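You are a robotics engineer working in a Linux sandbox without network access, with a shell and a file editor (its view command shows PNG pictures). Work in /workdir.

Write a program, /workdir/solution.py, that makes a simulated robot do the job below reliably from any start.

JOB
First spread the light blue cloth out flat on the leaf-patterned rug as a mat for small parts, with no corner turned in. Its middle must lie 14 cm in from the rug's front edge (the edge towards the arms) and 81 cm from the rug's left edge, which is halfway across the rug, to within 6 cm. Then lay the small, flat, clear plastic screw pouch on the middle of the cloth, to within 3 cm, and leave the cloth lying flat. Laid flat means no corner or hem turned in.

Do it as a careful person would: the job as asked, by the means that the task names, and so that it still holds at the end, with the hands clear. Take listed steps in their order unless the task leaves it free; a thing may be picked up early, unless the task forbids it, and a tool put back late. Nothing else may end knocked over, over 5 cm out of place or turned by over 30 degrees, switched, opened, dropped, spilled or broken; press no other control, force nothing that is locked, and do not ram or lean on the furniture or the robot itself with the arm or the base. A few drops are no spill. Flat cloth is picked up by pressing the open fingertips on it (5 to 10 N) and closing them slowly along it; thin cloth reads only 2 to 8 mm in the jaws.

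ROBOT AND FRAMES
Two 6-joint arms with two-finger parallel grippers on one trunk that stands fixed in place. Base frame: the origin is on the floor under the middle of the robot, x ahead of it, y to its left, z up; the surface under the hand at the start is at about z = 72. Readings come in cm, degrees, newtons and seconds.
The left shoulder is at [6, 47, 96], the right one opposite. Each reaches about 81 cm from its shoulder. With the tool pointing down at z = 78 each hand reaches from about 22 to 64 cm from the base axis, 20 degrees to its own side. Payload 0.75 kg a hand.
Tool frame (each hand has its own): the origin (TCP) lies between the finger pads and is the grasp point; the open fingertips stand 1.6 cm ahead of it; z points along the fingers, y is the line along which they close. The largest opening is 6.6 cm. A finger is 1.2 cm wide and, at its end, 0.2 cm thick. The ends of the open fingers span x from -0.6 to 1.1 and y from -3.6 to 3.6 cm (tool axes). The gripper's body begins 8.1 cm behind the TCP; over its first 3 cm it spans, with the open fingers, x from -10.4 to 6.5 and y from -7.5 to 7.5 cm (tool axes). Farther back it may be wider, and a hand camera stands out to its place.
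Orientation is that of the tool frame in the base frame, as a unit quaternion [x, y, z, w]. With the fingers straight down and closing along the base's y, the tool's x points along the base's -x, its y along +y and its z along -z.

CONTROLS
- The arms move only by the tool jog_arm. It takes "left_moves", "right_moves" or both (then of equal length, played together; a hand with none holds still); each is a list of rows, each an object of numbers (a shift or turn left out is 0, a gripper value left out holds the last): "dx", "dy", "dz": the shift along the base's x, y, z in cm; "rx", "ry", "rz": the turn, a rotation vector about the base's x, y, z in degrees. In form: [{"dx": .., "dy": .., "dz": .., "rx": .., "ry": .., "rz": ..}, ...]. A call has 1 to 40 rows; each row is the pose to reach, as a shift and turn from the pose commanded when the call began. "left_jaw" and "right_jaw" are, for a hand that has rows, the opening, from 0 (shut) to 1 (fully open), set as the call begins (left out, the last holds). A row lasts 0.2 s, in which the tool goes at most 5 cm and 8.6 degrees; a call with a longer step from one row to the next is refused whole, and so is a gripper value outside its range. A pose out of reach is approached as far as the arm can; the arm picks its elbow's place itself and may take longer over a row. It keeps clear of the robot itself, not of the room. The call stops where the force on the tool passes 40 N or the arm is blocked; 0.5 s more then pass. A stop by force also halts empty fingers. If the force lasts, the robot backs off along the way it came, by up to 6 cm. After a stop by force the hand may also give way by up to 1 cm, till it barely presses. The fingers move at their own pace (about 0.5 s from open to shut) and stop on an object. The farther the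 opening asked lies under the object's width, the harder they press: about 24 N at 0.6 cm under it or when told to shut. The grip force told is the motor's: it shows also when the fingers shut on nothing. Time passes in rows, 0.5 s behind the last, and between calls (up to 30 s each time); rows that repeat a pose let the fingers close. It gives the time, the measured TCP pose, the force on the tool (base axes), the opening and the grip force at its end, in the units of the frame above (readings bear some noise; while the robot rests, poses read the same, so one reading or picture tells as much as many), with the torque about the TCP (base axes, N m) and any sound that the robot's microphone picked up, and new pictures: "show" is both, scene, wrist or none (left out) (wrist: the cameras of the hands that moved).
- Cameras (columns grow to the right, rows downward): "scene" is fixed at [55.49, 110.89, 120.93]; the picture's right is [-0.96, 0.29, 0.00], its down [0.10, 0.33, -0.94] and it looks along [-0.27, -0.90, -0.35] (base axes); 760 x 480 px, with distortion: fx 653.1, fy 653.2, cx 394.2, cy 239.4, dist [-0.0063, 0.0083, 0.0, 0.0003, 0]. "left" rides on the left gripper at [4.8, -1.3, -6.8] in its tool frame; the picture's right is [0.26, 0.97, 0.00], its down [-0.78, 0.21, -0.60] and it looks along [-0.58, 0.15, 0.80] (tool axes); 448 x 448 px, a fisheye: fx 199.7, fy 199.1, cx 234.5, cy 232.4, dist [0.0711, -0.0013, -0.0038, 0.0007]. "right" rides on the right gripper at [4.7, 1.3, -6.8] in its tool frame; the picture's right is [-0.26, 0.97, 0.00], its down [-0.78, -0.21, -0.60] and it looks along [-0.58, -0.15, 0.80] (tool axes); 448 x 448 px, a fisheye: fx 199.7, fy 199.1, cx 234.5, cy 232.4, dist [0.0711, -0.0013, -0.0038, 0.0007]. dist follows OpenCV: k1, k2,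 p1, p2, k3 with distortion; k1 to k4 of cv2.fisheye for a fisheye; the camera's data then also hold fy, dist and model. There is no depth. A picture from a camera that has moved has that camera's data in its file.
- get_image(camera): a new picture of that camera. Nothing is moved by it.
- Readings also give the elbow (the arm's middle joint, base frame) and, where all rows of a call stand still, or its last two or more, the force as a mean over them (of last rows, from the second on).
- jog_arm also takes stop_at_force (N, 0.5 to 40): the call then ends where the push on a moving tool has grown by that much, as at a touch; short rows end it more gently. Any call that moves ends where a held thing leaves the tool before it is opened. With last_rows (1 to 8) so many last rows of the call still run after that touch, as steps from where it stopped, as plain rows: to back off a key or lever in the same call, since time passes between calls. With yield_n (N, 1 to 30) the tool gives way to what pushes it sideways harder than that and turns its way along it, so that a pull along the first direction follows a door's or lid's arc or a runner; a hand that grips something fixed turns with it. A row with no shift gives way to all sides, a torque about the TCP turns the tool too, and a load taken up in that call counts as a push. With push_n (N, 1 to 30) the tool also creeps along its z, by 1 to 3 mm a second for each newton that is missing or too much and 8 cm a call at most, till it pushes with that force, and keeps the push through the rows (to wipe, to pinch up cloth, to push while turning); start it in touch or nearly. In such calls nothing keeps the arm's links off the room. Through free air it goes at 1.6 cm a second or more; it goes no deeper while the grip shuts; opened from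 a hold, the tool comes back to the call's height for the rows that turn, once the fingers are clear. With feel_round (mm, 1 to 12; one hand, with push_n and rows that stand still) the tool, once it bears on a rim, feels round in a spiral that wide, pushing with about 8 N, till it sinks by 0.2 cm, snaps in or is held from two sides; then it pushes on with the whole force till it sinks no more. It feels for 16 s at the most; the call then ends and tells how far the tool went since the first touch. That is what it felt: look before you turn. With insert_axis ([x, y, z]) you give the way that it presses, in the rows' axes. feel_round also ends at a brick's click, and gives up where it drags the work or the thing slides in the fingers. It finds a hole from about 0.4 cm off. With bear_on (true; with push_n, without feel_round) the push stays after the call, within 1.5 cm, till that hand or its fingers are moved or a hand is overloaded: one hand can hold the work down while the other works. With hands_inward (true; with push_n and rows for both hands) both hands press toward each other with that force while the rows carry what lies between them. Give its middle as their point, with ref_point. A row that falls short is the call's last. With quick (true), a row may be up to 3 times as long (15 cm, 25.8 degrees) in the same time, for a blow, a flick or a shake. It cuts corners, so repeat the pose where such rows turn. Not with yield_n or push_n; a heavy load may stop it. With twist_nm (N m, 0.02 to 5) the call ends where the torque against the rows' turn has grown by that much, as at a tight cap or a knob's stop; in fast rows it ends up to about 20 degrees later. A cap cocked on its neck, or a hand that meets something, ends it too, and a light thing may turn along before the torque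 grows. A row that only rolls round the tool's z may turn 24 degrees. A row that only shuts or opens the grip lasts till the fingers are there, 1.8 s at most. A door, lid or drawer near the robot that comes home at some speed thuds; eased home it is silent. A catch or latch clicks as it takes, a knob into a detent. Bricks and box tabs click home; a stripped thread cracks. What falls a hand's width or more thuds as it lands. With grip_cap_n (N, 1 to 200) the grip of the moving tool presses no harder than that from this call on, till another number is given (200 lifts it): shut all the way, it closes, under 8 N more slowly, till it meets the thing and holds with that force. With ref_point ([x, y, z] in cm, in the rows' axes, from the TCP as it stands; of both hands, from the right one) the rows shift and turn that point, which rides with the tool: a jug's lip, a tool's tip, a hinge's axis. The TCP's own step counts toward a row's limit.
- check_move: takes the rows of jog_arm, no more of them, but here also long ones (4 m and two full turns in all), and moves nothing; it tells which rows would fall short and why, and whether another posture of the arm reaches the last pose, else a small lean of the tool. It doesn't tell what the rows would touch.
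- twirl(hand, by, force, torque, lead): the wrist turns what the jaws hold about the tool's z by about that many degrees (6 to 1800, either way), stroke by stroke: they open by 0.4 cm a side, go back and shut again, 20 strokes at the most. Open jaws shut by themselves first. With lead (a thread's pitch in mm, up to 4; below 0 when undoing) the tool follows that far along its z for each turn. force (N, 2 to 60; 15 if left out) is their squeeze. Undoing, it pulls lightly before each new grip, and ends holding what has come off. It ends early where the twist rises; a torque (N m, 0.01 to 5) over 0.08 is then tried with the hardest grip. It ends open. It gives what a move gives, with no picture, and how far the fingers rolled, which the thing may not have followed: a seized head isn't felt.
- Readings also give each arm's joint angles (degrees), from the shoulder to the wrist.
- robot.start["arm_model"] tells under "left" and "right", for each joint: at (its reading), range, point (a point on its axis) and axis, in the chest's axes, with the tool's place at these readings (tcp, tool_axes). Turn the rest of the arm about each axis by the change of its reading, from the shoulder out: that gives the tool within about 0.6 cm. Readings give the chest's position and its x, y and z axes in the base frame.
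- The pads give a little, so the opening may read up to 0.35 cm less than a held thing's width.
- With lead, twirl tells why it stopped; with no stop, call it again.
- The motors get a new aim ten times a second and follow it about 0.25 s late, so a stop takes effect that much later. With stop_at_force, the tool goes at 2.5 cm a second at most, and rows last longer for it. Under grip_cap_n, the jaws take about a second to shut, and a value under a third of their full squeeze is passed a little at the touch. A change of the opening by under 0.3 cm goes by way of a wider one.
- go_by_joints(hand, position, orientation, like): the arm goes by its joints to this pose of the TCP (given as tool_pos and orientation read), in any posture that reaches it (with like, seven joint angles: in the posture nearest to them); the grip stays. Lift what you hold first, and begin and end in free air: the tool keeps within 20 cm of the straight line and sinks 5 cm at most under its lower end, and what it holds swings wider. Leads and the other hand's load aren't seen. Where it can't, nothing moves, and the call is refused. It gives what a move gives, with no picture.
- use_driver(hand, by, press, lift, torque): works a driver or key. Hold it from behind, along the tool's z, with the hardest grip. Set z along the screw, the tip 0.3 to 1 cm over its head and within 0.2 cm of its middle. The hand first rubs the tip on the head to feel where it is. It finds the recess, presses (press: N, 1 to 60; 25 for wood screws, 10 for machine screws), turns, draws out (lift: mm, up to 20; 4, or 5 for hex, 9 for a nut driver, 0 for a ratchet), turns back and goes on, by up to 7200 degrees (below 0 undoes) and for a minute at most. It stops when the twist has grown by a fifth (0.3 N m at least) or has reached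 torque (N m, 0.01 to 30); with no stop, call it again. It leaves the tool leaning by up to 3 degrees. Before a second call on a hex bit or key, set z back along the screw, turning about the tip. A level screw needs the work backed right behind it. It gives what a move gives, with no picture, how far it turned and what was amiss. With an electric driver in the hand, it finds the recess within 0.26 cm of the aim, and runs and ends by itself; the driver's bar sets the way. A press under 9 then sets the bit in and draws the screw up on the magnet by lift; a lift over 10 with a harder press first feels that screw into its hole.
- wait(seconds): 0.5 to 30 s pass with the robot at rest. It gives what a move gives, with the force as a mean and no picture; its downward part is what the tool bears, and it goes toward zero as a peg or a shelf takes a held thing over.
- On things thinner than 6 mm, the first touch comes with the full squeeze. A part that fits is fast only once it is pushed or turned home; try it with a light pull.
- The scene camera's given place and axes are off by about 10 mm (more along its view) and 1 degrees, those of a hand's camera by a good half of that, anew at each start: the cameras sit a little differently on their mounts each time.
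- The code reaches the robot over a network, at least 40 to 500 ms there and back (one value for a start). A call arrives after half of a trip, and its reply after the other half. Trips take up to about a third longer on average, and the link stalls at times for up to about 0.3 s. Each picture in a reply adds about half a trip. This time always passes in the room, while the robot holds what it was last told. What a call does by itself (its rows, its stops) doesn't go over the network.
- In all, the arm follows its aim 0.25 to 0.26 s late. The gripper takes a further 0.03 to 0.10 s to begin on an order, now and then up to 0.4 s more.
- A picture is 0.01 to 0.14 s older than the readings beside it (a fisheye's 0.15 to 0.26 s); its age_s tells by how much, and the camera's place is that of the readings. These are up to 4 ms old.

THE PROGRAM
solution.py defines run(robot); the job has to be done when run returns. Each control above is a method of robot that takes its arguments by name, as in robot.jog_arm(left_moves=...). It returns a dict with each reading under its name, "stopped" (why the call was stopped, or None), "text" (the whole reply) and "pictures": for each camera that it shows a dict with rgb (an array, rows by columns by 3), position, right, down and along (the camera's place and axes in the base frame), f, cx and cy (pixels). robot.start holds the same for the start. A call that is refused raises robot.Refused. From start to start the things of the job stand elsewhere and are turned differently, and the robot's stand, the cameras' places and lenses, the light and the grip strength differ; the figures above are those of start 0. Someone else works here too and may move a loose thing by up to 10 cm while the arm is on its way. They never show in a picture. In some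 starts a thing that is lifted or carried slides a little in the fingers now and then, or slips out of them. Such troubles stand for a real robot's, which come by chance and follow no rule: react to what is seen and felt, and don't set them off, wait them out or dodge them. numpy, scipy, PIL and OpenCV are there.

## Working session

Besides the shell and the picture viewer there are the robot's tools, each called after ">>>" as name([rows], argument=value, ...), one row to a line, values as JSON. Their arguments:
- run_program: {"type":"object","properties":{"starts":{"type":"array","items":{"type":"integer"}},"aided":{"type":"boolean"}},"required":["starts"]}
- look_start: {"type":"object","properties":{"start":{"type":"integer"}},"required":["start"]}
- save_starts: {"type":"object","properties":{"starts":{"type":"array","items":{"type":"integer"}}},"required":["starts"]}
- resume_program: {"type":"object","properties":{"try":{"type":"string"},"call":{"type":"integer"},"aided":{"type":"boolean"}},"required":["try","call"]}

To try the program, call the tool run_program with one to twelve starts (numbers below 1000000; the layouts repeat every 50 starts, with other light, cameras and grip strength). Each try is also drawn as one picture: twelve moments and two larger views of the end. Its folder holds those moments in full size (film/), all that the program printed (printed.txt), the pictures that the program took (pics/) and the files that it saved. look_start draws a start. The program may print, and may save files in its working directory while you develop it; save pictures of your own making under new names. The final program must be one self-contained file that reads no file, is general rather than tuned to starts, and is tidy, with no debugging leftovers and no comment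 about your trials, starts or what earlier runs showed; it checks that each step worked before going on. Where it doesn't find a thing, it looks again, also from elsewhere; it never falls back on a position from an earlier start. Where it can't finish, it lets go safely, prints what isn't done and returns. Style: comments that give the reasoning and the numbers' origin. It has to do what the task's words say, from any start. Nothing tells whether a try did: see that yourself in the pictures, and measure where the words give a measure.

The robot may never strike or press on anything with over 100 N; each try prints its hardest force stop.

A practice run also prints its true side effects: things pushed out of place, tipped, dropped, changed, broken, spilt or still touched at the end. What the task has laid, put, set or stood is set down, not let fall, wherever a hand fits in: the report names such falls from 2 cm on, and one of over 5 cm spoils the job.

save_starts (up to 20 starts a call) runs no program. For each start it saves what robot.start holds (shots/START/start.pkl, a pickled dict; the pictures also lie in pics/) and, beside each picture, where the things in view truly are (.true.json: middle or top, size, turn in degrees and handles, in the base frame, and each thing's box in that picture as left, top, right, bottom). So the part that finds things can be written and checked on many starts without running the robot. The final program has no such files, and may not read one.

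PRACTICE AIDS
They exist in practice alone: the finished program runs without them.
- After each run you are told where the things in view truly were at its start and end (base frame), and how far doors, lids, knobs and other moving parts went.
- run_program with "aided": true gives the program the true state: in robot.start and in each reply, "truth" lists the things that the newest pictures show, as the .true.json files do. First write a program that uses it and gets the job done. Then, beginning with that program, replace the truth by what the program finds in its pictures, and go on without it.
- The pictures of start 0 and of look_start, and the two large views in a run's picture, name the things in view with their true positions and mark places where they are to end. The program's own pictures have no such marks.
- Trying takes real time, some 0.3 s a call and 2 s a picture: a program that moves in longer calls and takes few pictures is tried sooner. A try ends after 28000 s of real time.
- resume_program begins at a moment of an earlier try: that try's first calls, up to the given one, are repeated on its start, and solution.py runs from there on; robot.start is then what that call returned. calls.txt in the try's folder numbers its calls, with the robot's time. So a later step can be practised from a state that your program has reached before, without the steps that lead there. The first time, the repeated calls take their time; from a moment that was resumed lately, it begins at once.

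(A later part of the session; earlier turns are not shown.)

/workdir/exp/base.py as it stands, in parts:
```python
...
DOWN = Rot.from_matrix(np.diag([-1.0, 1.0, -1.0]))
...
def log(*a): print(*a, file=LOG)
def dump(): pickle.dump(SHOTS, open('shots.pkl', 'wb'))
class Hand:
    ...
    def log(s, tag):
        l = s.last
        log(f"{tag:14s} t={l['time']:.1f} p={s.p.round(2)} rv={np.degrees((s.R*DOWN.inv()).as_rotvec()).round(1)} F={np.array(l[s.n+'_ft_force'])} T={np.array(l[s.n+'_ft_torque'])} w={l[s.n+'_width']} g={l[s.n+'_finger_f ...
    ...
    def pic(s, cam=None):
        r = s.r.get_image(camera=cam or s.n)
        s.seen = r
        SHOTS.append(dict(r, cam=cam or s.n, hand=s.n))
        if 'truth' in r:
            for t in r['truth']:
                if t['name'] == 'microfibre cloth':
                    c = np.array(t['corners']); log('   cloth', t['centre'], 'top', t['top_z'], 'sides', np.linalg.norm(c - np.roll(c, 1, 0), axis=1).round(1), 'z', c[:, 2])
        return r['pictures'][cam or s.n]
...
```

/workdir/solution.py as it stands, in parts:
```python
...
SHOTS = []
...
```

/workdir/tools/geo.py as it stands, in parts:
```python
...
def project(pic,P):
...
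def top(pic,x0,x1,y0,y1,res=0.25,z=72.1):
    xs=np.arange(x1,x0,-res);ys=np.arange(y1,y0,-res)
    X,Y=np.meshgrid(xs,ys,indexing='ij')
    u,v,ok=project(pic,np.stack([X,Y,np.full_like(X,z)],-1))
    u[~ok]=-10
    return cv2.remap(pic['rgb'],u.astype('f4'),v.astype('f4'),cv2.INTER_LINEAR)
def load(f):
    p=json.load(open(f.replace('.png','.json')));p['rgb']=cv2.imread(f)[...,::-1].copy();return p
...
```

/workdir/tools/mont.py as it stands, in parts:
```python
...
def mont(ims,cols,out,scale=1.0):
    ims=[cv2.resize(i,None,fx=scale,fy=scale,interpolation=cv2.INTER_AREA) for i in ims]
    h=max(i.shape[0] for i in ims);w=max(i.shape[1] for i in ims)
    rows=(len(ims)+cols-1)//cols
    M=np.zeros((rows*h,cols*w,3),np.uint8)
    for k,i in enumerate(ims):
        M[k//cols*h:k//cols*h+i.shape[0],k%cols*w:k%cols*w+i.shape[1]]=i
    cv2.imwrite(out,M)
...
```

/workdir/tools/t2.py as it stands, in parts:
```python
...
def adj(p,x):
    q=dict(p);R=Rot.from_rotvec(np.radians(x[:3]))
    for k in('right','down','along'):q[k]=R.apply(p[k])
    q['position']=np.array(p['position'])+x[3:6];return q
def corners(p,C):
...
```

View /workdir/view/a.png

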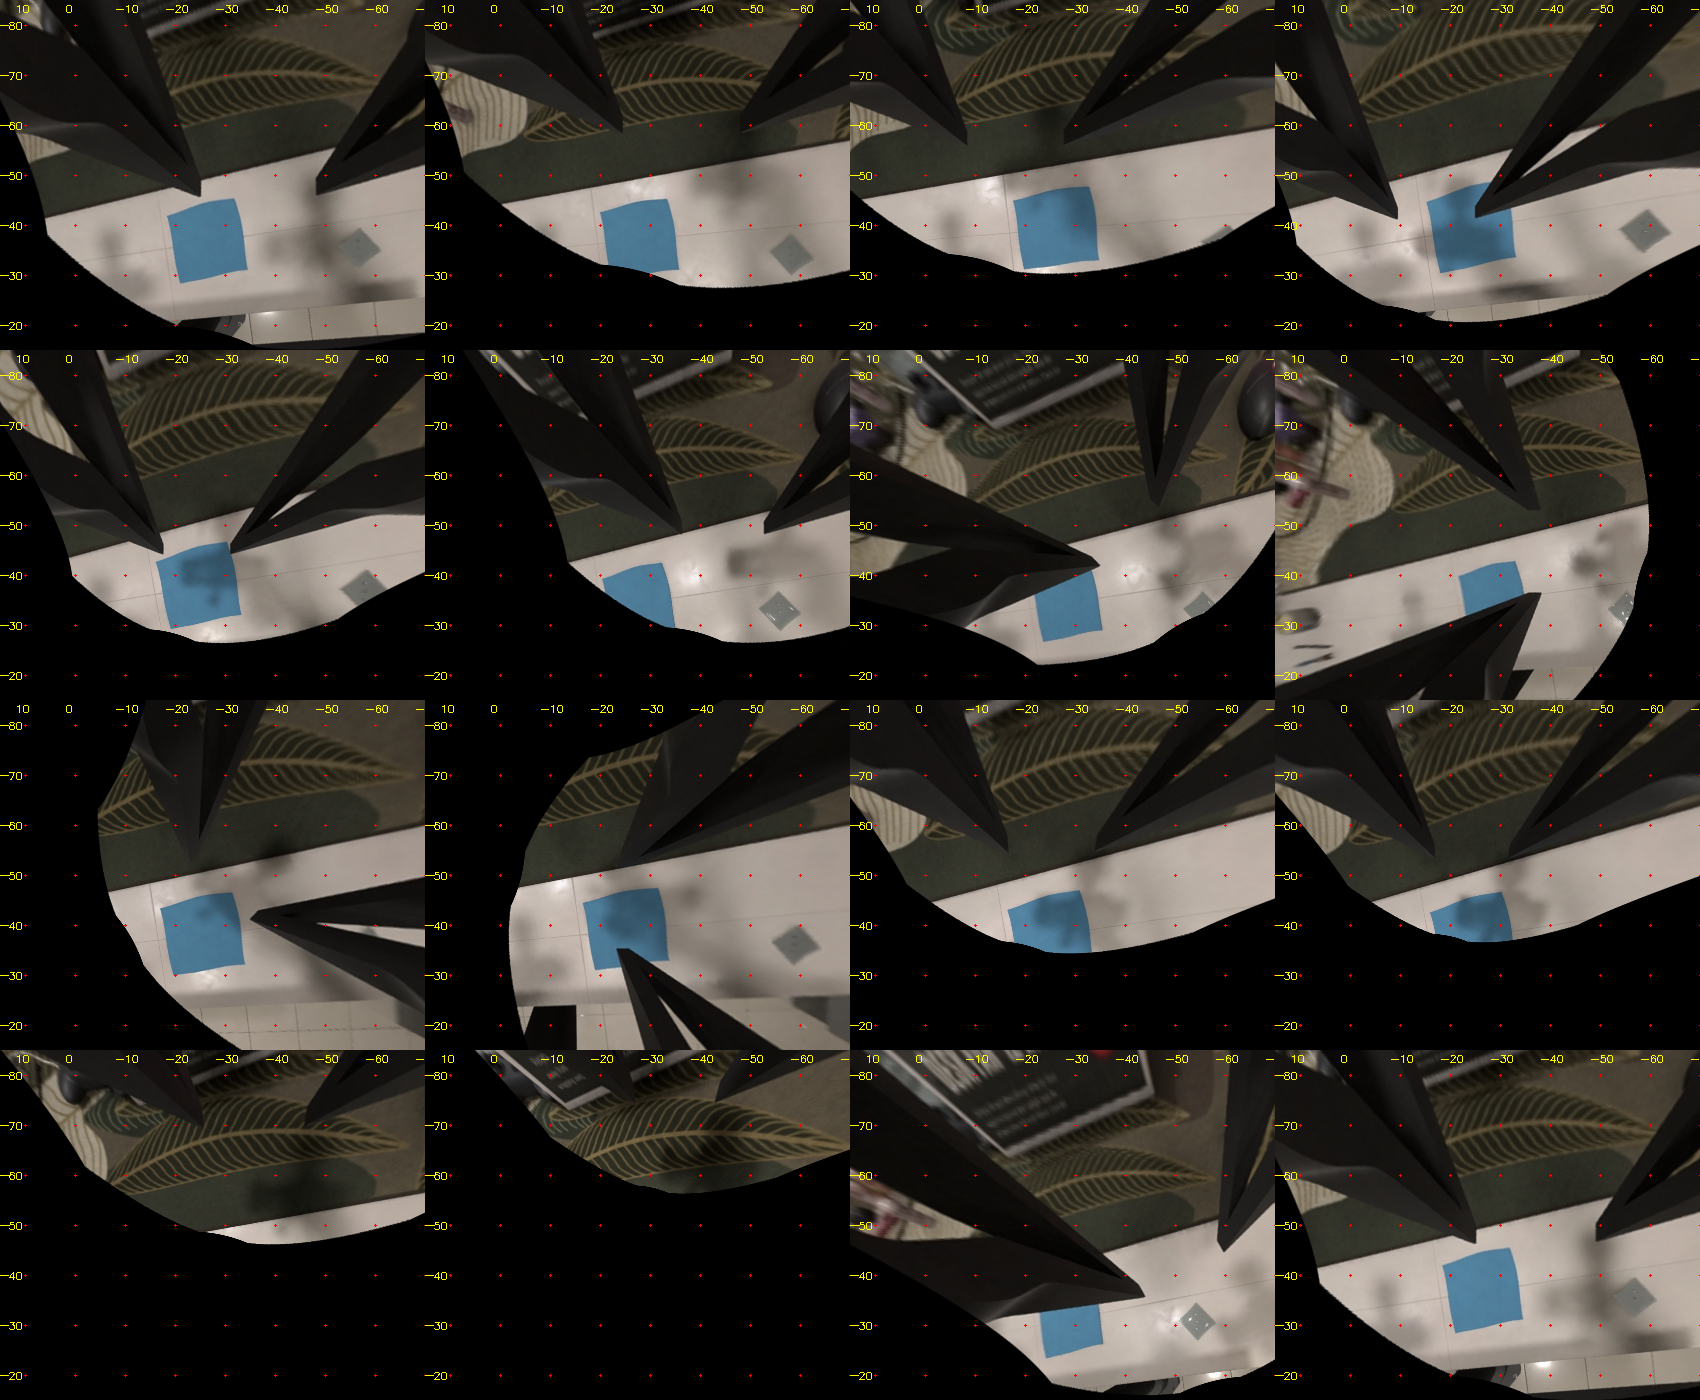

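```bash
cd /workdir; cat > tools/ba.py <<'E'
import sys;sys.path.insert(0,'tools')
from geo import *;from mont import mont
from t2 import adj,blue,corners
from scipy.optimize import least_squares
from scipy.sparse import lil_matrix
from scipy.spatial.transform import Rotation as Rot
def rays(p,uv):
    a=np.c_[(uv[:,0]-p['cx'])/p['f'],(uv[:,1]-p['cy'])/p['fy']];rd=np.linalg.norm(a,axis=1);th=rd.copy();k=p['dist']
    for _ in range(12):t2=th*th;th=rd/(1+t2*(k[0]+t2*(k[1]+t2*(k[2]+t2*k[3]))))
    s=np.sin(th)/np.maximum(rd,1e-9);return np.c_[a*s[:,None],np.cos(th)]@np.array([p['right'],p['down'],p['along']])
pics=[];meta=[]
for st in(33,28,13):
    S=pickle.load(open(f'runs/005_start{st}/shots.pkl','rb'))
    c=[t for t in S[0]['truth'] if t['name']=='microfibre cloth'][0];off=np.array([round((c['centre'][0]-42.2)/5)*5,round((c['centre'][1]+23.2)/5)*5,0.])
    for s in S:
        p=dict(s['pictures']['right']);p['position']=p['position']-off;pics.append(p);meta.append((st,off,s))
C=np.array([[49.8, -30.1, 72.1], [48.7, -15.4, 72.1], [34.0, -16.2, 72.1], [35.2, -30.9, 72.2]])+[0,0,0.1]
N=len(pics);X=np.zeros((N,6))
init={33:[7,-.7,-6.5],28:[-4,-4,6],13:[3.2,.7,-5.7]}
for i in range(N):X[i,:3]=init[meta[i][0]];X[i,5]=0.8
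B=(55,84,-62,5);res=0.15
for rnd in range(3):
    sift=cv2.SIFT_create(contrastThreshold=0.02);F=[]
    for i,p in enumerate(pics):
        q=adj(p,X[i]);im=top(q,*B,res,72.4);f=im.astype('f4')
        g=np.log(f[...,0]+8);g=np.clip(128+200*(g-cv2.GaussianBlur(g,(0,0),12)),0,255).astype('u1')
        ok=cv2.erode((cv2.GaussianBlur((f[...,1]-f[...,2])/(f[...,1]+5),(0,0),3)>0.12).astype('u1'),np.ones((9,9)))
        k,d=sift.detectAndCompute(g,ok)
        if not k:F.append(None);continue
        for a in k:a.angle=0
        k,d=sift.compute(g,k)
        w=np.array([[B[1]-a.pt[1]*res,B[3]-a.pt[0]*res,72.4] for a in k]);u,v,_=project(q,w)
        F.append((w,d,rays(p,np.c_[u,v])))
    I,J,RI,RJ=[],[],[],[]
    for i in range(N):
      for j in range(i):
        if F[i] is None or F[j] is None or len(F[i][0])<5 or len(F[j][0])<5:continue
        m=cv2.BFMatcher(crossCheck=True).match(F[i][1],F[j][1]);a=np.array([x.queryIdx for x in m]);b=np.array([x.trainIdx for x in m])
        k=np.linalg.norm(F[i][0][a]-F[j][0][b],axis=1)<(6,1.5,.6)[rnd];a,b=a[k],b[k]
        if len(a)<10:continue
        H,inl=cv2.estimateAffine2D(F[i][0][a,:2].astype('f4'),F[j][0][b,:2].astype('f4'),ransacReprojThreshold=0.3)
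        if H is None or inl.sum()<12:continue
        k=np.flatnonzero(inl);k=np.random.permutation(k)[:25];I+=[i]*len(k);J+=[j]*len(k);RI+=list(F[i][2][a[k]]);RJ+=list(F[j][2][b[k]])
    I,J,RI,RJ=map(np.array,(I,J,RI,RJ));CI,CR,CW=[],[],[]
    for i,p in enumerate(pics):
        q=adj(p,X[i]);u,v,_=project(q,C);um,vm,_=project(q,C.mean(0))
        if not(0<=um<448 and 0<=vm<448):continue
        c=corners(q,C)
        if c is None:continue
        for k in range(4):
            pt=c[k];patch=p['rgb'][max(0,int(pt[1])-5):int(pt[1])+6,max(0,int(pt[0])-5):int(pt[0])+6].max(2)
            if patch.size==121 and patch.min()>55 and np.hypot(u[k]-pt[0],v[k]-pt[1])<(20,8,4)[rnd]:CI.append(i);CR.append(rays(p,pt[None])[0]);CW.append(C[k])
    CI,CR,CW=map(np.array,(CI,CR,CW));P0=np.array([p['position'] for p in pics])
    def hit(x,I,R,z):
        o=P0[I]+x[I,3:];r=Rot.from_rotvec(np.radians(x[I,:3])).apply(R);t=(z-o[:,2])/r[:,2];return (o+r*t[:,None])[:,:2],t/np.abs(r[:,2])**.5/200
    def f(x):
        x=x.reshape(N,6);a,sa=hit(x,I,RI,72.4);b,sb=hit(x,J,RJ,72.4);c,sc=hit(x,CI,CR,72.2)
        return np.r_[((a-b)/(sa+sb)[:,None]).ravel(),((c-CW[:,:2])/sc[:,None]*3).ravel(),x[:,3:].ravel()/1.5,x[:,:3].ravel()/20]
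    sp=lil_matrix((2*len(I)+2*len(CI)+6*N,6*N))
    for n,(i,j) in enumerate(zip(I,J)):sp[2*n:2*n+2,6*i:6*i+6]=1;sp[2*n:2*n+2,6*j:6*j+6]=1
    o=2*len(I)
    for n,i in enumerate(CI):sp[o+2*n:o+2*n+2,6*i:6*i+6]=1
    o+=2*len(CI)
    for i in range(N):sp[o+3*i:o+3*i+3,6*i+3:6*i+6]=1;sp[o+3*N+3*i:o+3*N+3*i+3,6*i:6*i+3]=1
    r=least_squares(f,X.ravel(),jac_sparsity=sp,loss='soft_l1',max_nfev=60,x_scale='jac',tr_options=dict(atol=1e-10,btol=1e-10,maxiter=2000));X=r.x.reshape(N,6);print(len(I),len(CI),np.median(np.abs(r.fun[:2*len(I)])),np.median(np.abs(r.fun[2*len(I):o])))
out=[]
for i in range(N):
    s=meta[i][2];tcp=np.array(s['right_tool_pos'])-meta[i][1];q=adj(pics[i],X[i])
    dt=q['position']+Rot.from_rotvec(np.radians(X[i,:3])).apply(tcp-pics[i]['position'])-tcp
    n=(I==i).sum()+(J==i).sum()
    print(meta[i][0],i%16,n,(CI==i).sum(),'rot',X[i,:3].round(1),'dTCP',dt.round(1),'q',np.array(s['right_joint angles']).round())
    out.append(dict(st=meta[i][0],off=meta[i][1],s=s,X=X[i],n=n,pic=q))
pickle.dump(out,open('view/ba.pkl','wb'))
E
time python3 tools/ba.py
```

```text
17784 112 0.09570989188241659 0.5763941516644492
23510 114 0.10297633769980973 0.6383342941697594
23506 114 0.10295363194027035 0.6501021591867207Traceback (most recent call last):
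  File "/workdir/tools/ba.py", line 68, in <module>
    s=meta[i][2];tcp=np.array(s['right_tool_pos'])-meta[i][1];q=adj(pics[i],X[i])
                              ~^^^^^^^^^^^^^^^^^^
KeyError: 'right_tool_pos'

real	3m14.340s
user	3m52.324s
sys	0m4.305s
```

```bash
cd /workdir; sed -i "s/SHOTS.append(dict(r, cam=cam or s.n, hand=s.n))/SHOTS.append({**s.last, **r, 'cam': cam or s.n, 'hand': s.n})/" exp/base.py
python3 - <<'E'
s=open('tools/ba.py').read()
s=s.replace("    for s in S:\n","    import re\n    L=[l for l in open(f'runs/005_start{st}/log.txt') if l.startswith('go')]\n    for s,l in zip(S,L):\n        s['right_tool_pos']=np.array(re.search(r'p=\\[(.*?)\\]',l)[1].split(),float);s['rv']=np.array(re.search(r'rv=\\[(.*?)\\]',l)[1].split(),float)\n")
s=s.replace("range(3):\n    sift","range(2):\n    sift").replace(",'q',np.array(s['right_joint angles']).round()",",s['right_tool_pos'].round(),s['rv'].round()").replace("[:25]","[:12]")
open('tools/ba.py','w').write(s)
E
time python3 tools/ba.py
```

```text
9924 112 0.10108562379681715 0.4983399262478597
12168 114 0.1073915285280733 0.5684173873659155
33 0 528 4 rot [ 6.2  2.1 -7.5] dTCP [-0.3  0.1  1. ] [ 37. -33.  95.] [-0.  1.  0.]
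33 1 552 3 rot [ 6.7  1.4 -6.6] dTCP [ 0.1 -0.1  1. ] [ 49. -33.  95.] [ 0. -1.  0.]
33 2 516 4 rot [ 5.9  3.3 -6.2] dTCP [ 0.  -0.1  1. ] [ 49. -16.  90.] [-0. -0.  0.]
33 3 564 3 rot [ 4.6  3.5 -8.4] dTCP [-0.3 -0.1  0.9] [ 37. -15.  85.] [-1.  1.  0.]
33 4 552 4 rot [ 5.   2.4 -9. ] dTCP [-0.1 -0.2  0.7] [ 41. -23.  82.] [ 0.  0. -0.]
33 5 444 2 rot [ 5.8 -0.1 -9.1] dTCP [ 0.1 -0.3  0.7] [ 43. -43.  86.] [1. 0. 0.]
33 6 552 2 rot [ 6.3  0.2 -8.9] dTCP [ 0.2 -0.4  0.7] [ 43. -43.  86.] [ 1.  0. 45.]
33 7 432 2 rot [ 6.3  0.7 -8.9] dTCP [ 0.2 -0.6  0.8] [ 43. -43.  86.] [ 1. -0. 90.]
33 8 504 4 rot [ 5.1  2.6 -8. ] dTCP [-0.  -0.1  0.8] [ 45. -24.  86.] [ -2.   1. -45.]
33 9 228 4 rot [ 4.9  3.7 -7.6] dTCP [ 0.  -0.1  0.9] [ 45. -18.  86.] [ -0.  -1. -90.]
33 10 540 2 rot [ 5.9  2.4 -8.8] dTCP [-0.2 -0.8  0.3] [ 45. -23.  85.] [ -1. -17.  -0.]
33 11 492 2 rot [ 5.7  2.1 -9.3] dTCP [-0.1 -1.2  0.3] [ 46. -23.  82.] [  1. -22.   0.]
33 12 564 0 rot [ 7.2  0.8 -7.8] dTCP [ 0.2 -0.9  0.5] [ 57. -33.  87.] [  0. -19.   0.]
33 13 528 0 rot [ 7.5  0.6 -7.9] dTCP [ 0.4 -1.6  0.3] [ 64. -33.  82.] [  0. -29.   0.]
33 14 516 2 rot [ 5.9 -1.6 -9. ] dTCP [ 0.2 -0.5  0.6] [ 34. -53.  88.] [ 1. -0. 29.]
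33 15 516 4 rot [ 6.4  1.9 -7.3] dTCP [-0.4  0.   0.9] [ 37. -33.  96.] [-1. -0.  0.]
28 0 516 4 rot [-4.6 -3.9  7.2] dTCP [ 0.4 -0.   0.2] [ 37. -28.  95.] [-0.  1.  0.]
28 1 528 2 rot [-5.5 -3.4  6.1] dTCP [0.5 0.1 0.2] [ 49. -28.  96.] [ 0. -1.  0.]
28 2 552 2 rot [-4.3 -4.5  5.2] dTCP [0.4 0.8 0.1] [ 50. -11.  90.] [ 0. -0. -0.]
28 3 384 4 rot [-3.  -4.7  7.7] dTCP [ 0.2  0.9 -0.2] [ 37. -10.  85.] [-1.  1.  0.]
28 4 468 3 rot [-3.6 -4.1  8.3] dTCP [ 0.2  0.7 -0.2] [ 41. -18.  82.] [-0.  0. -0.]
28 5 456 1 rot [-5.2 -2.4  8.4] dTCP [ 0.3 -0.2 -0. ] [ 44. -38.  87.] [ 1. -0.  0.]
28 6 540 0 rot [-5.1 -2.6  8.4] dTCP [ 0.2 -0.3 -0. ] [ 43. -38.  86.] [ 2.  0. 45.]
28 7 492 3 rot [-4.7 -2.7  8.5] dTCP [ 0.3 -0.5  0.1] [ 43. -38.  86.] [ 1. -0. 90.]
28 8 492 3 rot [-4.  -3.8  7.3] dTCP [ 0.4  0.6 -0.1] [ 45. -18.  86.] [ -2.   1. -45.]
28 9 396 3 rot [-3.5 -4.1  7. ] dTCP [ 0.4  0.9 -0. ] [ 45. -13.  86.] [ -0.  -1. -90.]
28 10 528 2 rot [-4.3 -4.1  8.3] dTCP [0.2 1.3 0.2] [ 45. -18.  85.] [ -1. -17.   0.]
28 11 468 0 rot [-4.  -3.7  8.9] dTCP [-0.   1.6  0.3] [ 46. -18.  82.] [  1. -22.   0.]
28 12 564 0 rot [-6.  -3.3  7.4] dTCP [0.5 0.9 0.4] [ 57. -28.  87.] [ -0. -20.   0.]
28 13 540 0 rot [-6.3 -3.   7.7] dTCP [0.5 1.5 0.3] [ 64. -28.  82.] [  0. -29.   0.]
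28 14 528 0 rot [-5.5 -1.1  8.6] dTCP [-0.  -0.9  0.2] [ 34. -48.  88.] [ 1. -0. 30.]
28 15 504 4 rot [-4.5 -3.8  7.2] dTCP [ 0.5 -0.2  0.3] [ 37. -29.  95.] [-1. -0.  0.]
13 0 504 4 rot [ 2.3  0.5 -5.6] dTCP [-0.6  0.7  0.7] [ 42. -28.  94.] [-1.  1.  0.]
13 1 564 3 rot [ 2.7  0.3 -5. ] dTCP [-0.3  0.6  0.7] [ 54. -28.  96.] [ 1. -2. -0.]
13 2 552 3 rot [ 2.3  0.7 -4.5] dTCP [-0.3  1.   0.6] [ 54. -13.  91.] [ 0. -0.  0.]
13 3 564 3 rot [ 1.9  1.1 -5.6] dTCP [-0.6  0.8  0.4] [ 42. -10.  84.] [-2.  2. -0.]
13 4 552 4 rot [ 2.1  0.6 -6. ] dTCP [-0.5  0.7  0.3] [ 46. -18.  82.] [0. 0. 0.]
13 5 456 2 rot [ 2.2 -0.1 -6.2] dTCP [-0.4  0.4  0.6] [ 49. -38.  86.] [ 1. -0.  0.]
13 6 552 2 rot [ 2.1 -0.1 -6.1] dTCP [-0.7 -0.2  0.5] [ 48. -38.  86.] [ 2.  1. 45.]
13 7 492 2 rot [ 2.  -0.1 -6.1] dTCP [-0.7 -0.9  0.6] [ 48. -38.  86.] [ 2. -0. 90.]
13 8 516 4 rot [ 2.3  0.5 -5.4] dTCP [0.3 0.9 0.4] [ 51. -18.  87.] [ -3.   1. -45.]
13 9 372 4 rot [ 2.3  0.7 -5.3] dTCP [0.9 0.6 0.4] [ 50. -13.  86.] [ -1.  -0. -90.]
13 10 540 2 rot [ 3.4  0.7 -5.6] dTCP [-0.5  0.6  0.2] [ 50. -18.  84.] [ -1. -17.   0.]
13 11 540 2 rot [ 3.7  0.7 -5.6] dTCP [-0.5  0.5  0.1] [ 51. -18.  82.] [  1. -22.  -0.]
13 12 564 0 rot [ 3.9  0.1 -5.2] dTCP [-0.2  0.4  0.3] [ 62. -28.  87.] [  0. -20.   0.]
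13 13 552 0 rot [ 4.6 -0.  -4.6] dTCP [0.  0.2 0.2] [ 69. -28.  82.] [ -0. -29.   0.]
13 14 516 2 rot [ 2.1 -0.5 -6.2] dTCP [-0.8 -0.2  0.5] [ 39. -48.  88.] [ 1. -0. 29.]
13 15 516 4 rot [ 2.4  0.5 -5.5] dTCP [-0.6  0.7  0.6] [ 42. -29.  95.] [-1. -0.  0.]
real	1m27.658s
user	1m53.456s
sys	0m3.965s
```

```bash
cd /workdir; cat > tools/fitq.py <<'E'
import sys;sys.path.insert(0,'tools')
import numpy as np,pickle
from scipy.optimize import least_squares
from scipy.spatial.transform import Rotation as Rot
np.set_printoptions(suppress=True,linewidth=160)
D=pickle.load(open('view/ba.pkl','rb'));DOWN=Rot.from_matrix(np.diag([-1.,1,-1]))
JJ=[0,1,3,4,5,6]
def fk(m,q):
    R=np.array(m['tool_axes']).T;p=np.array(m['tcp'],float)
    for j,a in zip(JJ[::-1],q[::-1]):
        T=Rot.from_rotvec(np.radians(a-m['at'][j])*np.array(m['axis'][j])).as_matrix();o=np.array(m['point'][j]);p=o+T@(p-o);R=T@R
    return p+[0,0,96],R
for st in(33,28,13):
    m=pickle.load(open(f'shots/{st}/start.pkl','rb'))['arm_model']['right'];d=[x for x in D if x['st']==st]
    for x in d:
        p=x['s']['right_tool_pos'];R=(Rot.from_rotvec(np.radians(x['s']['rv']))*DOWN).as_matrix()
        def f(q):
            a,b=fk(m,q);return np.r_[a-p,Rot.from_matrix(b@R.T).as_rotvec()*20]
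        x['q']=least_squares(f,np.array(m['at'])[JJ]).x;x['p']=p;x['R']=R
    for name,sig in [('joints+mount',[10]*6+[1e-3]*3+[.6]*3+[.5]*3+[1e-3]*2),('joints+mount+t',[10]*6+[2]*3+[.6]*3+[.5]*3+[1e-3]*2),('all+sag',[10]*6+[2]*3+[.6]*3+[.5]*3+[3]*2)]:
        sig=np.array(sig)
        def f(v):
            r=[]
            for x in d:
                dq=v[:6].copy();reach=np.hypot(x['p'][0]-6,x['p'][1]+47)/45-1;dq[1]+=v[15]*reach;dq[2]+=v[16]*reach
                p0,R0=fk(m,x['q']);p1,R1=fk(m,x['q']+dq);E=R1@R0.T;pic=x['s']['pictures']['right']
                tcp=x['p']+p1-p0+v[6:9];cam=tcp+E@(pic['position']-x['p']+x['R']@v[12:15])
                Ec=E@Rot.from_rotvec(x['R']@np.radians(v[9:12])).as_matrix()
                r.append(np.r_[np.degrees(Rot.from_matrix(Ec@Rot.from_rotvec(np.radians(x['X'][:3])).as_matrix().T).as_rotvec()),cam-(pic['position']+x['X'][3:])])
            return np.r_[(np.array(r)/[.2,.2,.2,.1,.1,.1]).ravel(),v/sig]
        r=least_squares(f,np.zeros(17));e=r.fun[:-17].reshape(-1,6)*[.2,.2,.2,.1,.1,.1]
        print(st,name,'rms',np.sqrt((e**2).mean(0)).round(2),'\n    ',r.x.round(1))
E
python3 tools/fitq.py
```

```text
33 joints+mount rms [0.22 0.19 0.09 0.2  0.24 0.09] 
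     [-2.9 -0.2 -0.5  6.9  0.4  2.  -0.  -0.   0.  -0.4 -0.5  0.   0.4 -0.2 -0.3 -0.  -0. ]
33 joints+mount+t rms [0.1  0.15 0.07 0.14 0.13 0.11] 
     [-2.   0.2 -0.6  7.   0.2  2.9  0.1 -1.1  0.6 -0.3 -0.5  0.   0.4  0.1  0.1 -0.  -0. ]
33 all+sag rms [0.1  0.12 0.1  0.08 0.08 0.11] 
     [-1.8  0.7 -1.2  7.1  0.2  3.  -0.1 -1.2  0.2 -0.2 -0.6  0.   0.3  0.1 -0.4  1.2 -2.3]
28 joints+mount rms [0.08 0.09 0.09 0.19 0.16 0.13] 
     [ 2.1  0.1 -0.5 -6.1 -0.8 -2.8 -0.   0.   0.   0.4  0.2 -0.1  0.3  0.3  0.2  0.  -0. ]
28 joints+mount+t rms [0.08 0.1  0.05 0.14 0.15 0.11] 
     [ 1.7  0.8 -0.5 -6.1 -1.6 -3.1 -0.4  0.3  1.2  0.4  0.2 -0.   0.3  0.2  0.9 -0.  -0. ]
28 all+sag rms [0.12 0.13 0.07 0.09 0.11 0.11] 
     [ 1.8  1.  -1.  -6.1 -1.4 -3.1 -0.4  0.1  0.7  0.5  0.2 -0.   0.2  0.1  0.4  1.2 -2. ]
13 joints+mount rms [0.12 0.09 0.1  0.17 0.18 0.12] 
     [-1.1 -0.3 -0.   2.2 -0.4  3.8 -0.  -0.   0.  -0.2  0.1 -0.   0.8  0.6 -0.2  0.  -0. ]
13 joints+mount+t rms [0.08 0.1  0.06 0.11 0.14 0.1 ] 
     [-0.7  0.4  0.1  2.3 -1.3  4.2 -0.  -0.5  1.4 -0.1  0.  -0.   0.8  0.8  0.5 -0.  -0. ]
13 all+sag rms [0.09 0.08 0.06 0.09 0.13 0.1 ] 
     [-0.6  0.7 -0.2  2.4 -1.2  4.2 -0.1 -0.6  1.1 -0.  -0.  -0.   0.7  0.7  0.2  0.8 -1.7]
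```

```bash
cd /workdir; cat > tools/t4.py <<'E'
import sys;sys.path.insert(0,'tools')
from geo import *;from mont import mont
from scipy.spatial.transform import Rotation as Rot
seen={}
import glob
for f in glob.glob('shots/*/pics/*.true.json'):
    T=json.load(open(f))['things'];c=[t for t in T if t['name']=='microfibre cloth']
    if not c: continue
    off=np.array([round((c[0]['centre'][0]-42.2)/5)*5,round((c[0]['centre'][1]+23.2)/5)*5,0.])
    for t in T:
        if 'centre' in t and 'size' in t: seen[t['name']]=((np.array(t['centre'])-off).round(1).tolist(),t['size'],t.get('yaw'),t.get('foot_top_z'))
for k,v in seen.items():
    if v[0][1]<5:print(k,v)
ims=[]
for s in (0,3,6,12,14,23):
    d=pickle.load(open(f'shots/{s}/start.pkl','rb'));p=d['pictures']['right'];R=Rot.from_quat(d['right_orientation']);t=np.array(d['right_tool_pos'])
    print(s,R.inv().apply(p['position']-t).round(1),R.inv().apply(p['along']).round(2),round(p['f']),p['cx'],p['cy'])
p=load('runs/004_start0/pics/019_right.png');d=pickle.load(open('shots/0/start.pkl','rb'));q=d['pictures']['right'];R=Rot.from_quat(d['right_orientation']);t=np.array(d['right_tool_pos'])
for f in ('019','026'):
  p=load(f'runs/004_start0/pics/{f}_right.png')
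  im=cv2.resize((255*(p['rgb'][150:,:,::-1]/255)**0.5).astype('u1'),None,fx=3,fy=3,interpolation=cv2.INTER_CUBIC)
  for x in(-0.6,0,0.6,1.1):
    for y in(-3.3,3.3):
        for z in(1.6,0,-2,-4):
            u,v,_=project(q,t+R.apply([x,y,z]));cv2.circle(im,(int(u*3+1),int((v-150)*3+1)),2,(0,0,255) if z==1.6 else (0,255,0),-1)
  ims.append(im[:700])
mont(ims,1,'view/a.png')
E
python3 tools/t4.py
```

```text
screw bag ([39.2, -40.2, 72.2], [5.6, 4.8, 0.5], -30.0, [72.0, 72.5])
computer mouse ([70.4, -65.9, 74.1], [6.0, 10.3, 3.5], -94.0, [72.4, 75.9])
memory module ([89.4, -38.6, 91.6], [6.8, 3.0, 0.4], -88.0, [91.4, 91.8])
laptop ([89.7, -31.4, 91.3], [32.6, 23.3, 2.0], -88.0, [90.3, 92.3])
dust brush ([93.1, -45.6, 92.3], [14.9, 1.5, 0.6], 100.0, [91.6, 92.9])
0 [ 4.7  1.3 -6.8] [-0.58 -0.15  0.8 ] 200 234.5 232.4
3 [ 4.7  1.3 -6.8] [-0.57 -0.15  0.8 ] 200 234.5 232.4
6 [ 4.8  1.3 -6.8] [-0.58 -0.15  0.8 ] 200 234.5 232.4
12 [ 4.7  1.3 -6.8] [-0.58 -0.15  0.8 ] 200 234.5 232.4
14 [ 4.8  1.3 -6.8] [-0.58 -0.15  0.8 ] 200 234.5 232.4
23 [ 4.8  1.2 -6.8] [-0.58 -0.15  0.8 ] 200 234.5 232.4
```

View /workdir/view/a.png

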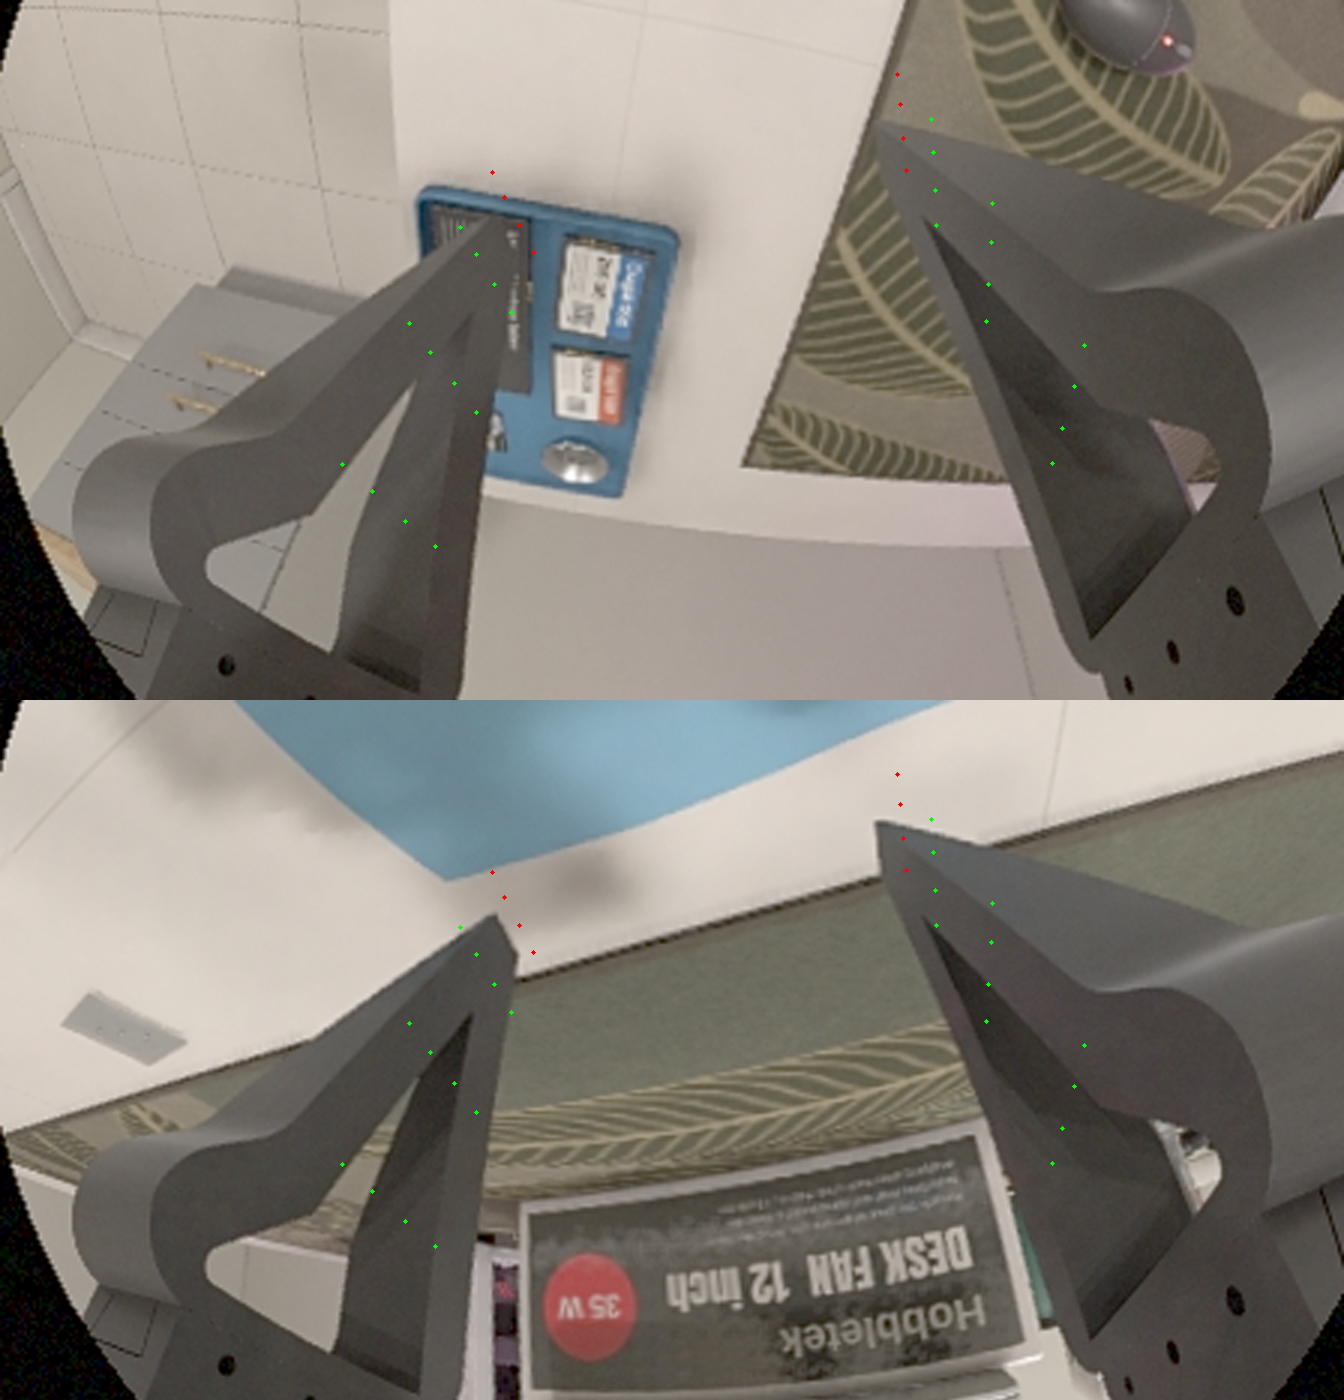

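```bash
cd /workdir; mkdir -p src; cat > src/a_core.py <<'E'
import math

import cv2
import numpy as np
from scipy.optimize import least_squares
from scipy.spatial.transform import Rotation

# Heights in cm. The task gives the bench as about 72; the calibration ties the arm to that plane.
BENCH_Z = 72.0
RUG_Z = BENCH_Z + 0.4
TIP_AHEAD = 1.6          # fingertips ahead of the TCP (task)
TIP_HALF_WIDTH = 0.5     # half the length of the edge in which a finger ends
FULL_OPENING = 6.6       # largest opening (task)
DOWN = np.diag([-1.0, 1.0, -1.0])
UP = np.array([0.0, 0.0, 1.0])


class Unfinished(Exception):
    """The job cannot be taken further; the text says what is missing."""


def note(*words):
    print(*words)


def turn(rotvec_deg):
    return cv2.Rodrigues(np.radians(np.asarray(rotvec_deg, float)))[0]


def rotvec(matrix):
    return np.degrees(Rotation.from_matrix(matrix).as_rotvec())


def attitude(yaw=0.0, lean=0.0):
    """Tool axes: fingers down, tipped forward by lean about their closing line, then turned by yaw.

    Both fingertips thus stay at one height, whatever the two angles are.
    """
    return turn([0, 0, yaw]) @ turn([0, -lean, 0]) @ DOWN


def heading(deg):
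    return np.array([math.cos(math.radians(deg)), math.sin(math.radians(deg))])


def bearing(vector):
    return math.degrees(math.atan2(vector[1], vector[0]))


def wrap(deg, period=360.0):
    return (deg + period / 2) % period - period / 2


# ---------------------------------------------------------------- the arm's geometry

class Kinematics:
    """The arm's model, and the errors between what the motors read and where the hand is."""

    # Joint zeros (6, degrees), shoulder and elbow sag with reach (2, degrees), shift of the whole
    # arm (3, cm), turn (3, degrees) and shift (3, cm) of the camera on its mount. The spreads
    # follow the task's figures: several degrees in the wrist, about half a cm at the camera.
    SPREAD = np.array([3, 1, 1, 6, 2, 4, 2, 2, 1, 1, 1.5, 0.6, 0.6, 0.6, 0.5, 0.5, 0.5], float)

    def __init__(self, start, side):
        model = start['arm_model'][side]
        self.used = [j for j, axis in enumerate(model['axis']) if np.any(axis)]
        chest, axes = np.array(start['chest position']), np.array(start['chest axes']).T
        self.at = np.array(model['at'])[self.used]
        self.limits = np.array(model['range'])[self.used]
        self.points = chest + np.array(model['point'])[self.used] @ axes.T
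        self.axes = np.array(model['axis'])[self.used] @ axes.T
        self.tcp = chest + axes @ model['tcp']
        self.tool = Rotation.from_matrix(axes @ np.array(model['tool_axes']).T).as_matrix()
        self.shoulder = self.points[1]
        self.errors = np.zeros(len(self.SPREAD))

    def forward(self, joints):
        place, axes = self.tcp, self.tool
        for j in reversed(range(len(joints))):
            spin = turn(self.axes[j] * (joints[j] - self.at[j]))
            place, axes = self.points[j] + spin @ (place - self.points[j]), spin @ axes
        return place, axes

    def true_forward(self, joints, errors=None):
        errors = self.errors if errors is None else errors
        stretch = np.linalg.norm((self.forward(joints)[0] - self.shoulder)[:2]) / 45 - 1
        real = joints + errors[:6]
        real[1:3] += errors[6:8] * stretch
        place, axes = self.forward(real)
        return place + errors[8:11], axes

    def correction(self, joints, errors=None):
        """Turn and shift that take anything read on the hand to where it truly is."""
        (read, read_axes), (true, true_axes) = self.forward(joints), self.true_forward(joints, errors)
        spin = true_axes @ read_axes.T
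        return spin, true - spin @ read

    def solve(self, place, axes, seed):
        """Joint readings at which the hand truly has this pose, and by how much they miss it."""
        def miss(joints):
            got, got_axes = self.true_forward(joints)
            return np.r_[got - place, 0.3 * rotvec(got_axes @ axes.T)]
        low, high = self.limits.T
        fit = least_squares(miss, np.clip(seed, low + 0.5, high - 0.5), bounds=(low, high), xtol=1e-5)
        return fit.x, float(np.linalg.norm(fit.fun))


# ---------------------------------------------------------------- pictures

class Sheet:
    """A patch of a level plane seen from above: rows run along x, columns along y."""

    def __init__(self, low, high, z, cell):
        self.low, self.z, self.cell = np.array(low, float), z, cell
        x, y = np.meshgrid(np.arange(low[0], high[0], cell), np.arange(low[1], high[1], cell), indexing='ij')
        self.points = np.stack([x, y, np.full_like(x, z)], -1)

    def place(self, column_row):
        return self.low + np.asarray(column_row, float)[..., ::-1] * self.cell

    def pixel(self, xy):
        return ((np.asarray(xy, float) - self.low) / self.cell)[..., ::-1]


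class View:
    """One picture of the hand's fisheye camera, with the arm's state when it was taken."""

    def __init__(self, picture, joints, opening, arm):
        self.picture, self.joints, self.opening, self.arm = picture, joints, opening, arm
        self.rgb = np.asarray(picture['rgb'])
        self.read_place = np.array(picture['position'], float)
        self.read_axes = np.array([picture['right'], picture['down'], picture['along']], float).T
        self.focal = np.array([picture['f'], picture['fy']])
        self.middle = np.array([picture['cx'], picture['cy']])
        self.update()

    def pose(self, errors):
        spin, shift = self.arm.model.correction(self.joints, errors)
        place = self.read_place + self.read_axes @ errors[14:17]
        return spin @ place + shift, spin @ self.read_axes @ turn(errors[11:14])

    def update(self):
        self.place, self.axes = self.pose(self.arm.model.errors)
        self.clear = self._clear_pixels()

    def _stretch(self, angle):
        return np.polyval(np.r_[self.picture['dist'][::-1], 1.0], angle * angle)

    def lens(self, local):
        """Pixels of points given in the camera's own axes."""
        side = np.hypot(local[..., 0], local[..., 1])
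        angle = np.minimum(np.arctan2(side, local[..., 2]), 1.6)
        scale = angle * self._stretch(angle) / np.maximum(side, 1e-9)
        return self.middle + self.focal * local[..., :2] * scale[..., None]

    def project(self, points):
        return self.lens((np.asarray(points, float) - self.place) @ self.axes)

    def rays(self, pixels):
        """Unit directions, in the camera's own axes, of these pixels."""
        flat = (np.asarray(pixels, float) - self.middle) / self.focal
        radius = np.maximum(np.linalg.norm(flat, axis=-1), 1e-9)
        angle = radius
        for _ in range(10):
            angle = radius / self._stretch(angle)
        return np.concatenate([flat * (np.sin(angle) / radius)[..., None], np.cos(angle)[..., None]], -1)

    def tool_pixels(self, points, errors=None):
        """Pixels of points given in the tool's frame."""
        errors = self.arm.model.errors if errors is None else errors
        local = (np.asarray(points, float) - self.arm.camera_place) @ self.arm.camera_axes
        return self.lens((local - errors[14:17]) @ turn(errors[11:14]))

    def _clear_pixels(self):
        """Pixels inside the lens's circle that the fingers do not hide."""
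        clear = np.zeros(self.rgb.shape[:2], np.uint8)
        cv2.circle(clear, tuple(int(v) for v in self.middle), int(1.15 * self.focal[0]), 1, -1)
        clear[[0, -1]] = clear[:, [0, -1]] = 0
        # A finger is a wedge that widens from its tip; its place is unsure till the mount is known.
        slack = 0.2 if self.arm.calibrated else 0.8
        for sign in (-1, 1):
            for z in np.arange(TIP_AHEAD + slack, -6.5, -0.2):
                back = max(TIP_AHEAD - z, 0)
                wide = TIP_HALF_WIDTH + 0.2 * back + slack
                inner, outer = self.opening / 2 - slack, self.opening / 2 + 0.2 + 0.62 * back + slack
                rim = [(x, sign * y, z) for x in (-wide, 0, wide) for y in np.linspace(inner, outer, 4)]
                cv2.fillConvexPoly(clear, cv2.convexHull(self.tool_pixels(rim).astype(np.int32)), 0)
        return clear

    def sample(self, points):
        """Colours at these points of the room (a 2-D array of them), and which are in sight."""
        pixels = self.project(points).astype(np.float32)
        colours = cv2.remap(self.rgb.astype(np.float32), pixels, None, cv2.INTER_LINEAR)
        return colours, cv2.remap(self.clear, pixels, None, cv2.INTER_NEAREST) > 0


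# ---------------------------------------------------------------- moving

class Arm:
    """One arm, moved and read in true base coordinates."""

    def __init__(self, robot, side):
        self.robot, self.side, self.reply = robot, side, robot.start
        self.model = Kinematics(robot.start, side)
        self.calibrated = False
        self.aim = self.read_pose()
        picture, (place, axes) = robot.start['pictures'][side], self.aim
        self.camera_place = (np.array(picture['position']) - place) @ axes
        self.camera_axes = axes.T @ np.array([picture['right'], picture['down'], picture['along']]).T

    def reading(self, name):
        return self.reply[f'{self.side}_{name}']

    def joints(self):
        return np.array(self.reading('joint angles'), float)[self.model.used]

    def opening(self):
        return self.reading('width')

    def read_pose(self):
        return np.array(self.reading('tool_pos'), float), Rotation.from_quat(self.reading('orientation')).as_matrix()

    def tips(self):
        """True place of the point midway between the fingertips, and the tool's true axes."""
        spin, shift = self.model.correction(self.joints())
        place, axes = self.read_pose()
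        return spin @ (place + TIP_AHEAD * axes[:, 2]) + shift, spin @ axes

    def look(self):
        picture = self.robot.get_image(camera=self.side)['pictures'][self.side]
        return View(picture, self.joints(), self.opening(), self)

    def order(self, tips, axes):
        """The pose to command so that the fingertips truly come to this one."""
        joints, _ = self.model.solve(tips - TIP_AHEAD * axes[:, 2], axes, self.joints())
        spin, shift = self.model.correction(joints)
        return spin.T @ (tips - TIP_AHEAD * axes[:, 2] - shift), spin.T @ axes

    def play(self, poses, **options):
        """Command these poses, a row each. Returns why the arm stopped early, or None."""
        if 'jaw' in options:
            options[f'{self.side}_jaw'] = float(np.clip(options.pop('jaw') / FULL_OPENING, 0, 1))
        for first in range(0, len(poses), 40):
            part = poses[first:first + 40]
            rows = [dict(zip(('dx', 'dy', 'dz', 'rx', 'ry', 'rz'),
                             map(float, np.r_[place - self.aim[0], rotvec(axes @ self.aim[1].T)])))
                    for place, axes in part]
            self.reply = self.robot.jog_arm(**{f'{self.side}_moves': rows}, **options)
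            if self.reply['stopped']:
                self.aim = self.read_pose()
                return self.reply['stopped']
            self.aim = part[-1]
        return None

    def follow(self, path, step=3.0, rest=1, **options):
        """Take the fingertips through these true poses in straight lines, step cm a row."""
        poses, (place, axes) = [], self.aim
        for tips, tips_axes in path:
            goal, goal_axes = self.order(np.asarray(tips, float), tips_axes)
            swing = rotvec(goal_axes @ axes.T)
            count = max(1, math.ceil(np.linalg.norm(goal - place) / step),
                        math.ceil(np.linalg.norm(swing) / min(8.0, 3 * step)))
            poses += [(place + (goal - place) * k / count, turn(swing * k / count) @ axes)
                      for k in range(1, count + 1)]
            place, axes = goal, goal_axes
        return self.play(poses + poses[-1:] * rest, **options)

    def go(self, tips, axes, **options):
        return self.follow([(tips, axes)], **options)

    def set_jaw(self, opening, rows=3, **options):
        return self.play([self.aim] * rows, jaw=opening, **options)
E
cat > exp/dbg.py <<'E'

# ---- development only
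import pickle
LOG = open('log.txt', 'w', buffering=1); SHOTS = []
np.set_printoptions(suppress=True, precision=2, linewidth=200)
def note(*a): print(*a, file=LOG)
def dump(): pickle.dump(SHOTS, open('shots.pkl', 'wb'))
_look, _play = Arm.look, Arm.play
TRUTH = {}
def look(self):
    r = self.robot.get_image(camera=self.side); p = r['pictures'][self.side]
    SHOTS.append(dict(picture=p, joints=self.joints(), opening=self.opening(), errors=self.model.errors.copy(), calibrated=self.calibrated, truth=r.get('truth'), side=self.side))
    for t in r.get('truth') or []:
        TRUTH[t['name']] = t
        if t['name'] == 'microfibre cloth':
            c = np.array(t['corners']); note('      TRUE cloth', t['centre'], 'top', t['top_z'], 'sides', np.linalg.norm(c - np.roll(c, 1, 0), axis=1).round(1), 'z', c[:, 2])
    note('    shot', len(SHOTS) - 1)
    return View(p, self.joints(), self.opening(), self)
def play(self, poses, **o):
    t = dict(o); r = _play(self, poses, **o); p, a = self.tips(); rp, ra = self.read_pose()
    note(f"    t={self.reply['time']:.0f} n={len(poses)} tips={p} lean={np.degrees(np.arccos(-a[2,2])):.1f} roll={np.degrees(np.arcsin(a[2,1])):.1f} yaw={bearing(a[:2,1])-90:.1f} lag={rp-self.aim[0]} F={np.array(self.reading('ft_force'))} w={self.opening()} {t or ''} {r or ''}")
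    return r
Arm.look, Arm.play = look, play
E
cat > exp/e3.py <<'E'
def run(robot):
    L, A = Arm(robot, 'left'), Arm(robot, 'right')
    c = [t for t in robot.start['truth'] if t['name'] == 'microfibre cloth'][0]['centre']; e = c[0] + 12
    L.go([32, 40, 105], attitude())
    for p, yaw, lean in [((e-10,-35,93),0,0), ((e-8,-10,103),70,0), ((e-4,-15,84),0,15), ((e+10,-35,81),0,32), ((e-2,-40,84),-60,0),
                         ((e-8,-75,100),-70,0), ((e-6,-60,86),45,0), ((e-14,-50,86),0,0), ((c[0]-1,c[1],77),0,0), ((c[0]-1,c[1],76),0,30)]:
        A.go(p, attitude(yaw, lean), rest=2); A.look()
    dump()
E
cat src/a_core.py exp/dbg.py exp/e3.py > solution.py
```

```text
(no output)
```

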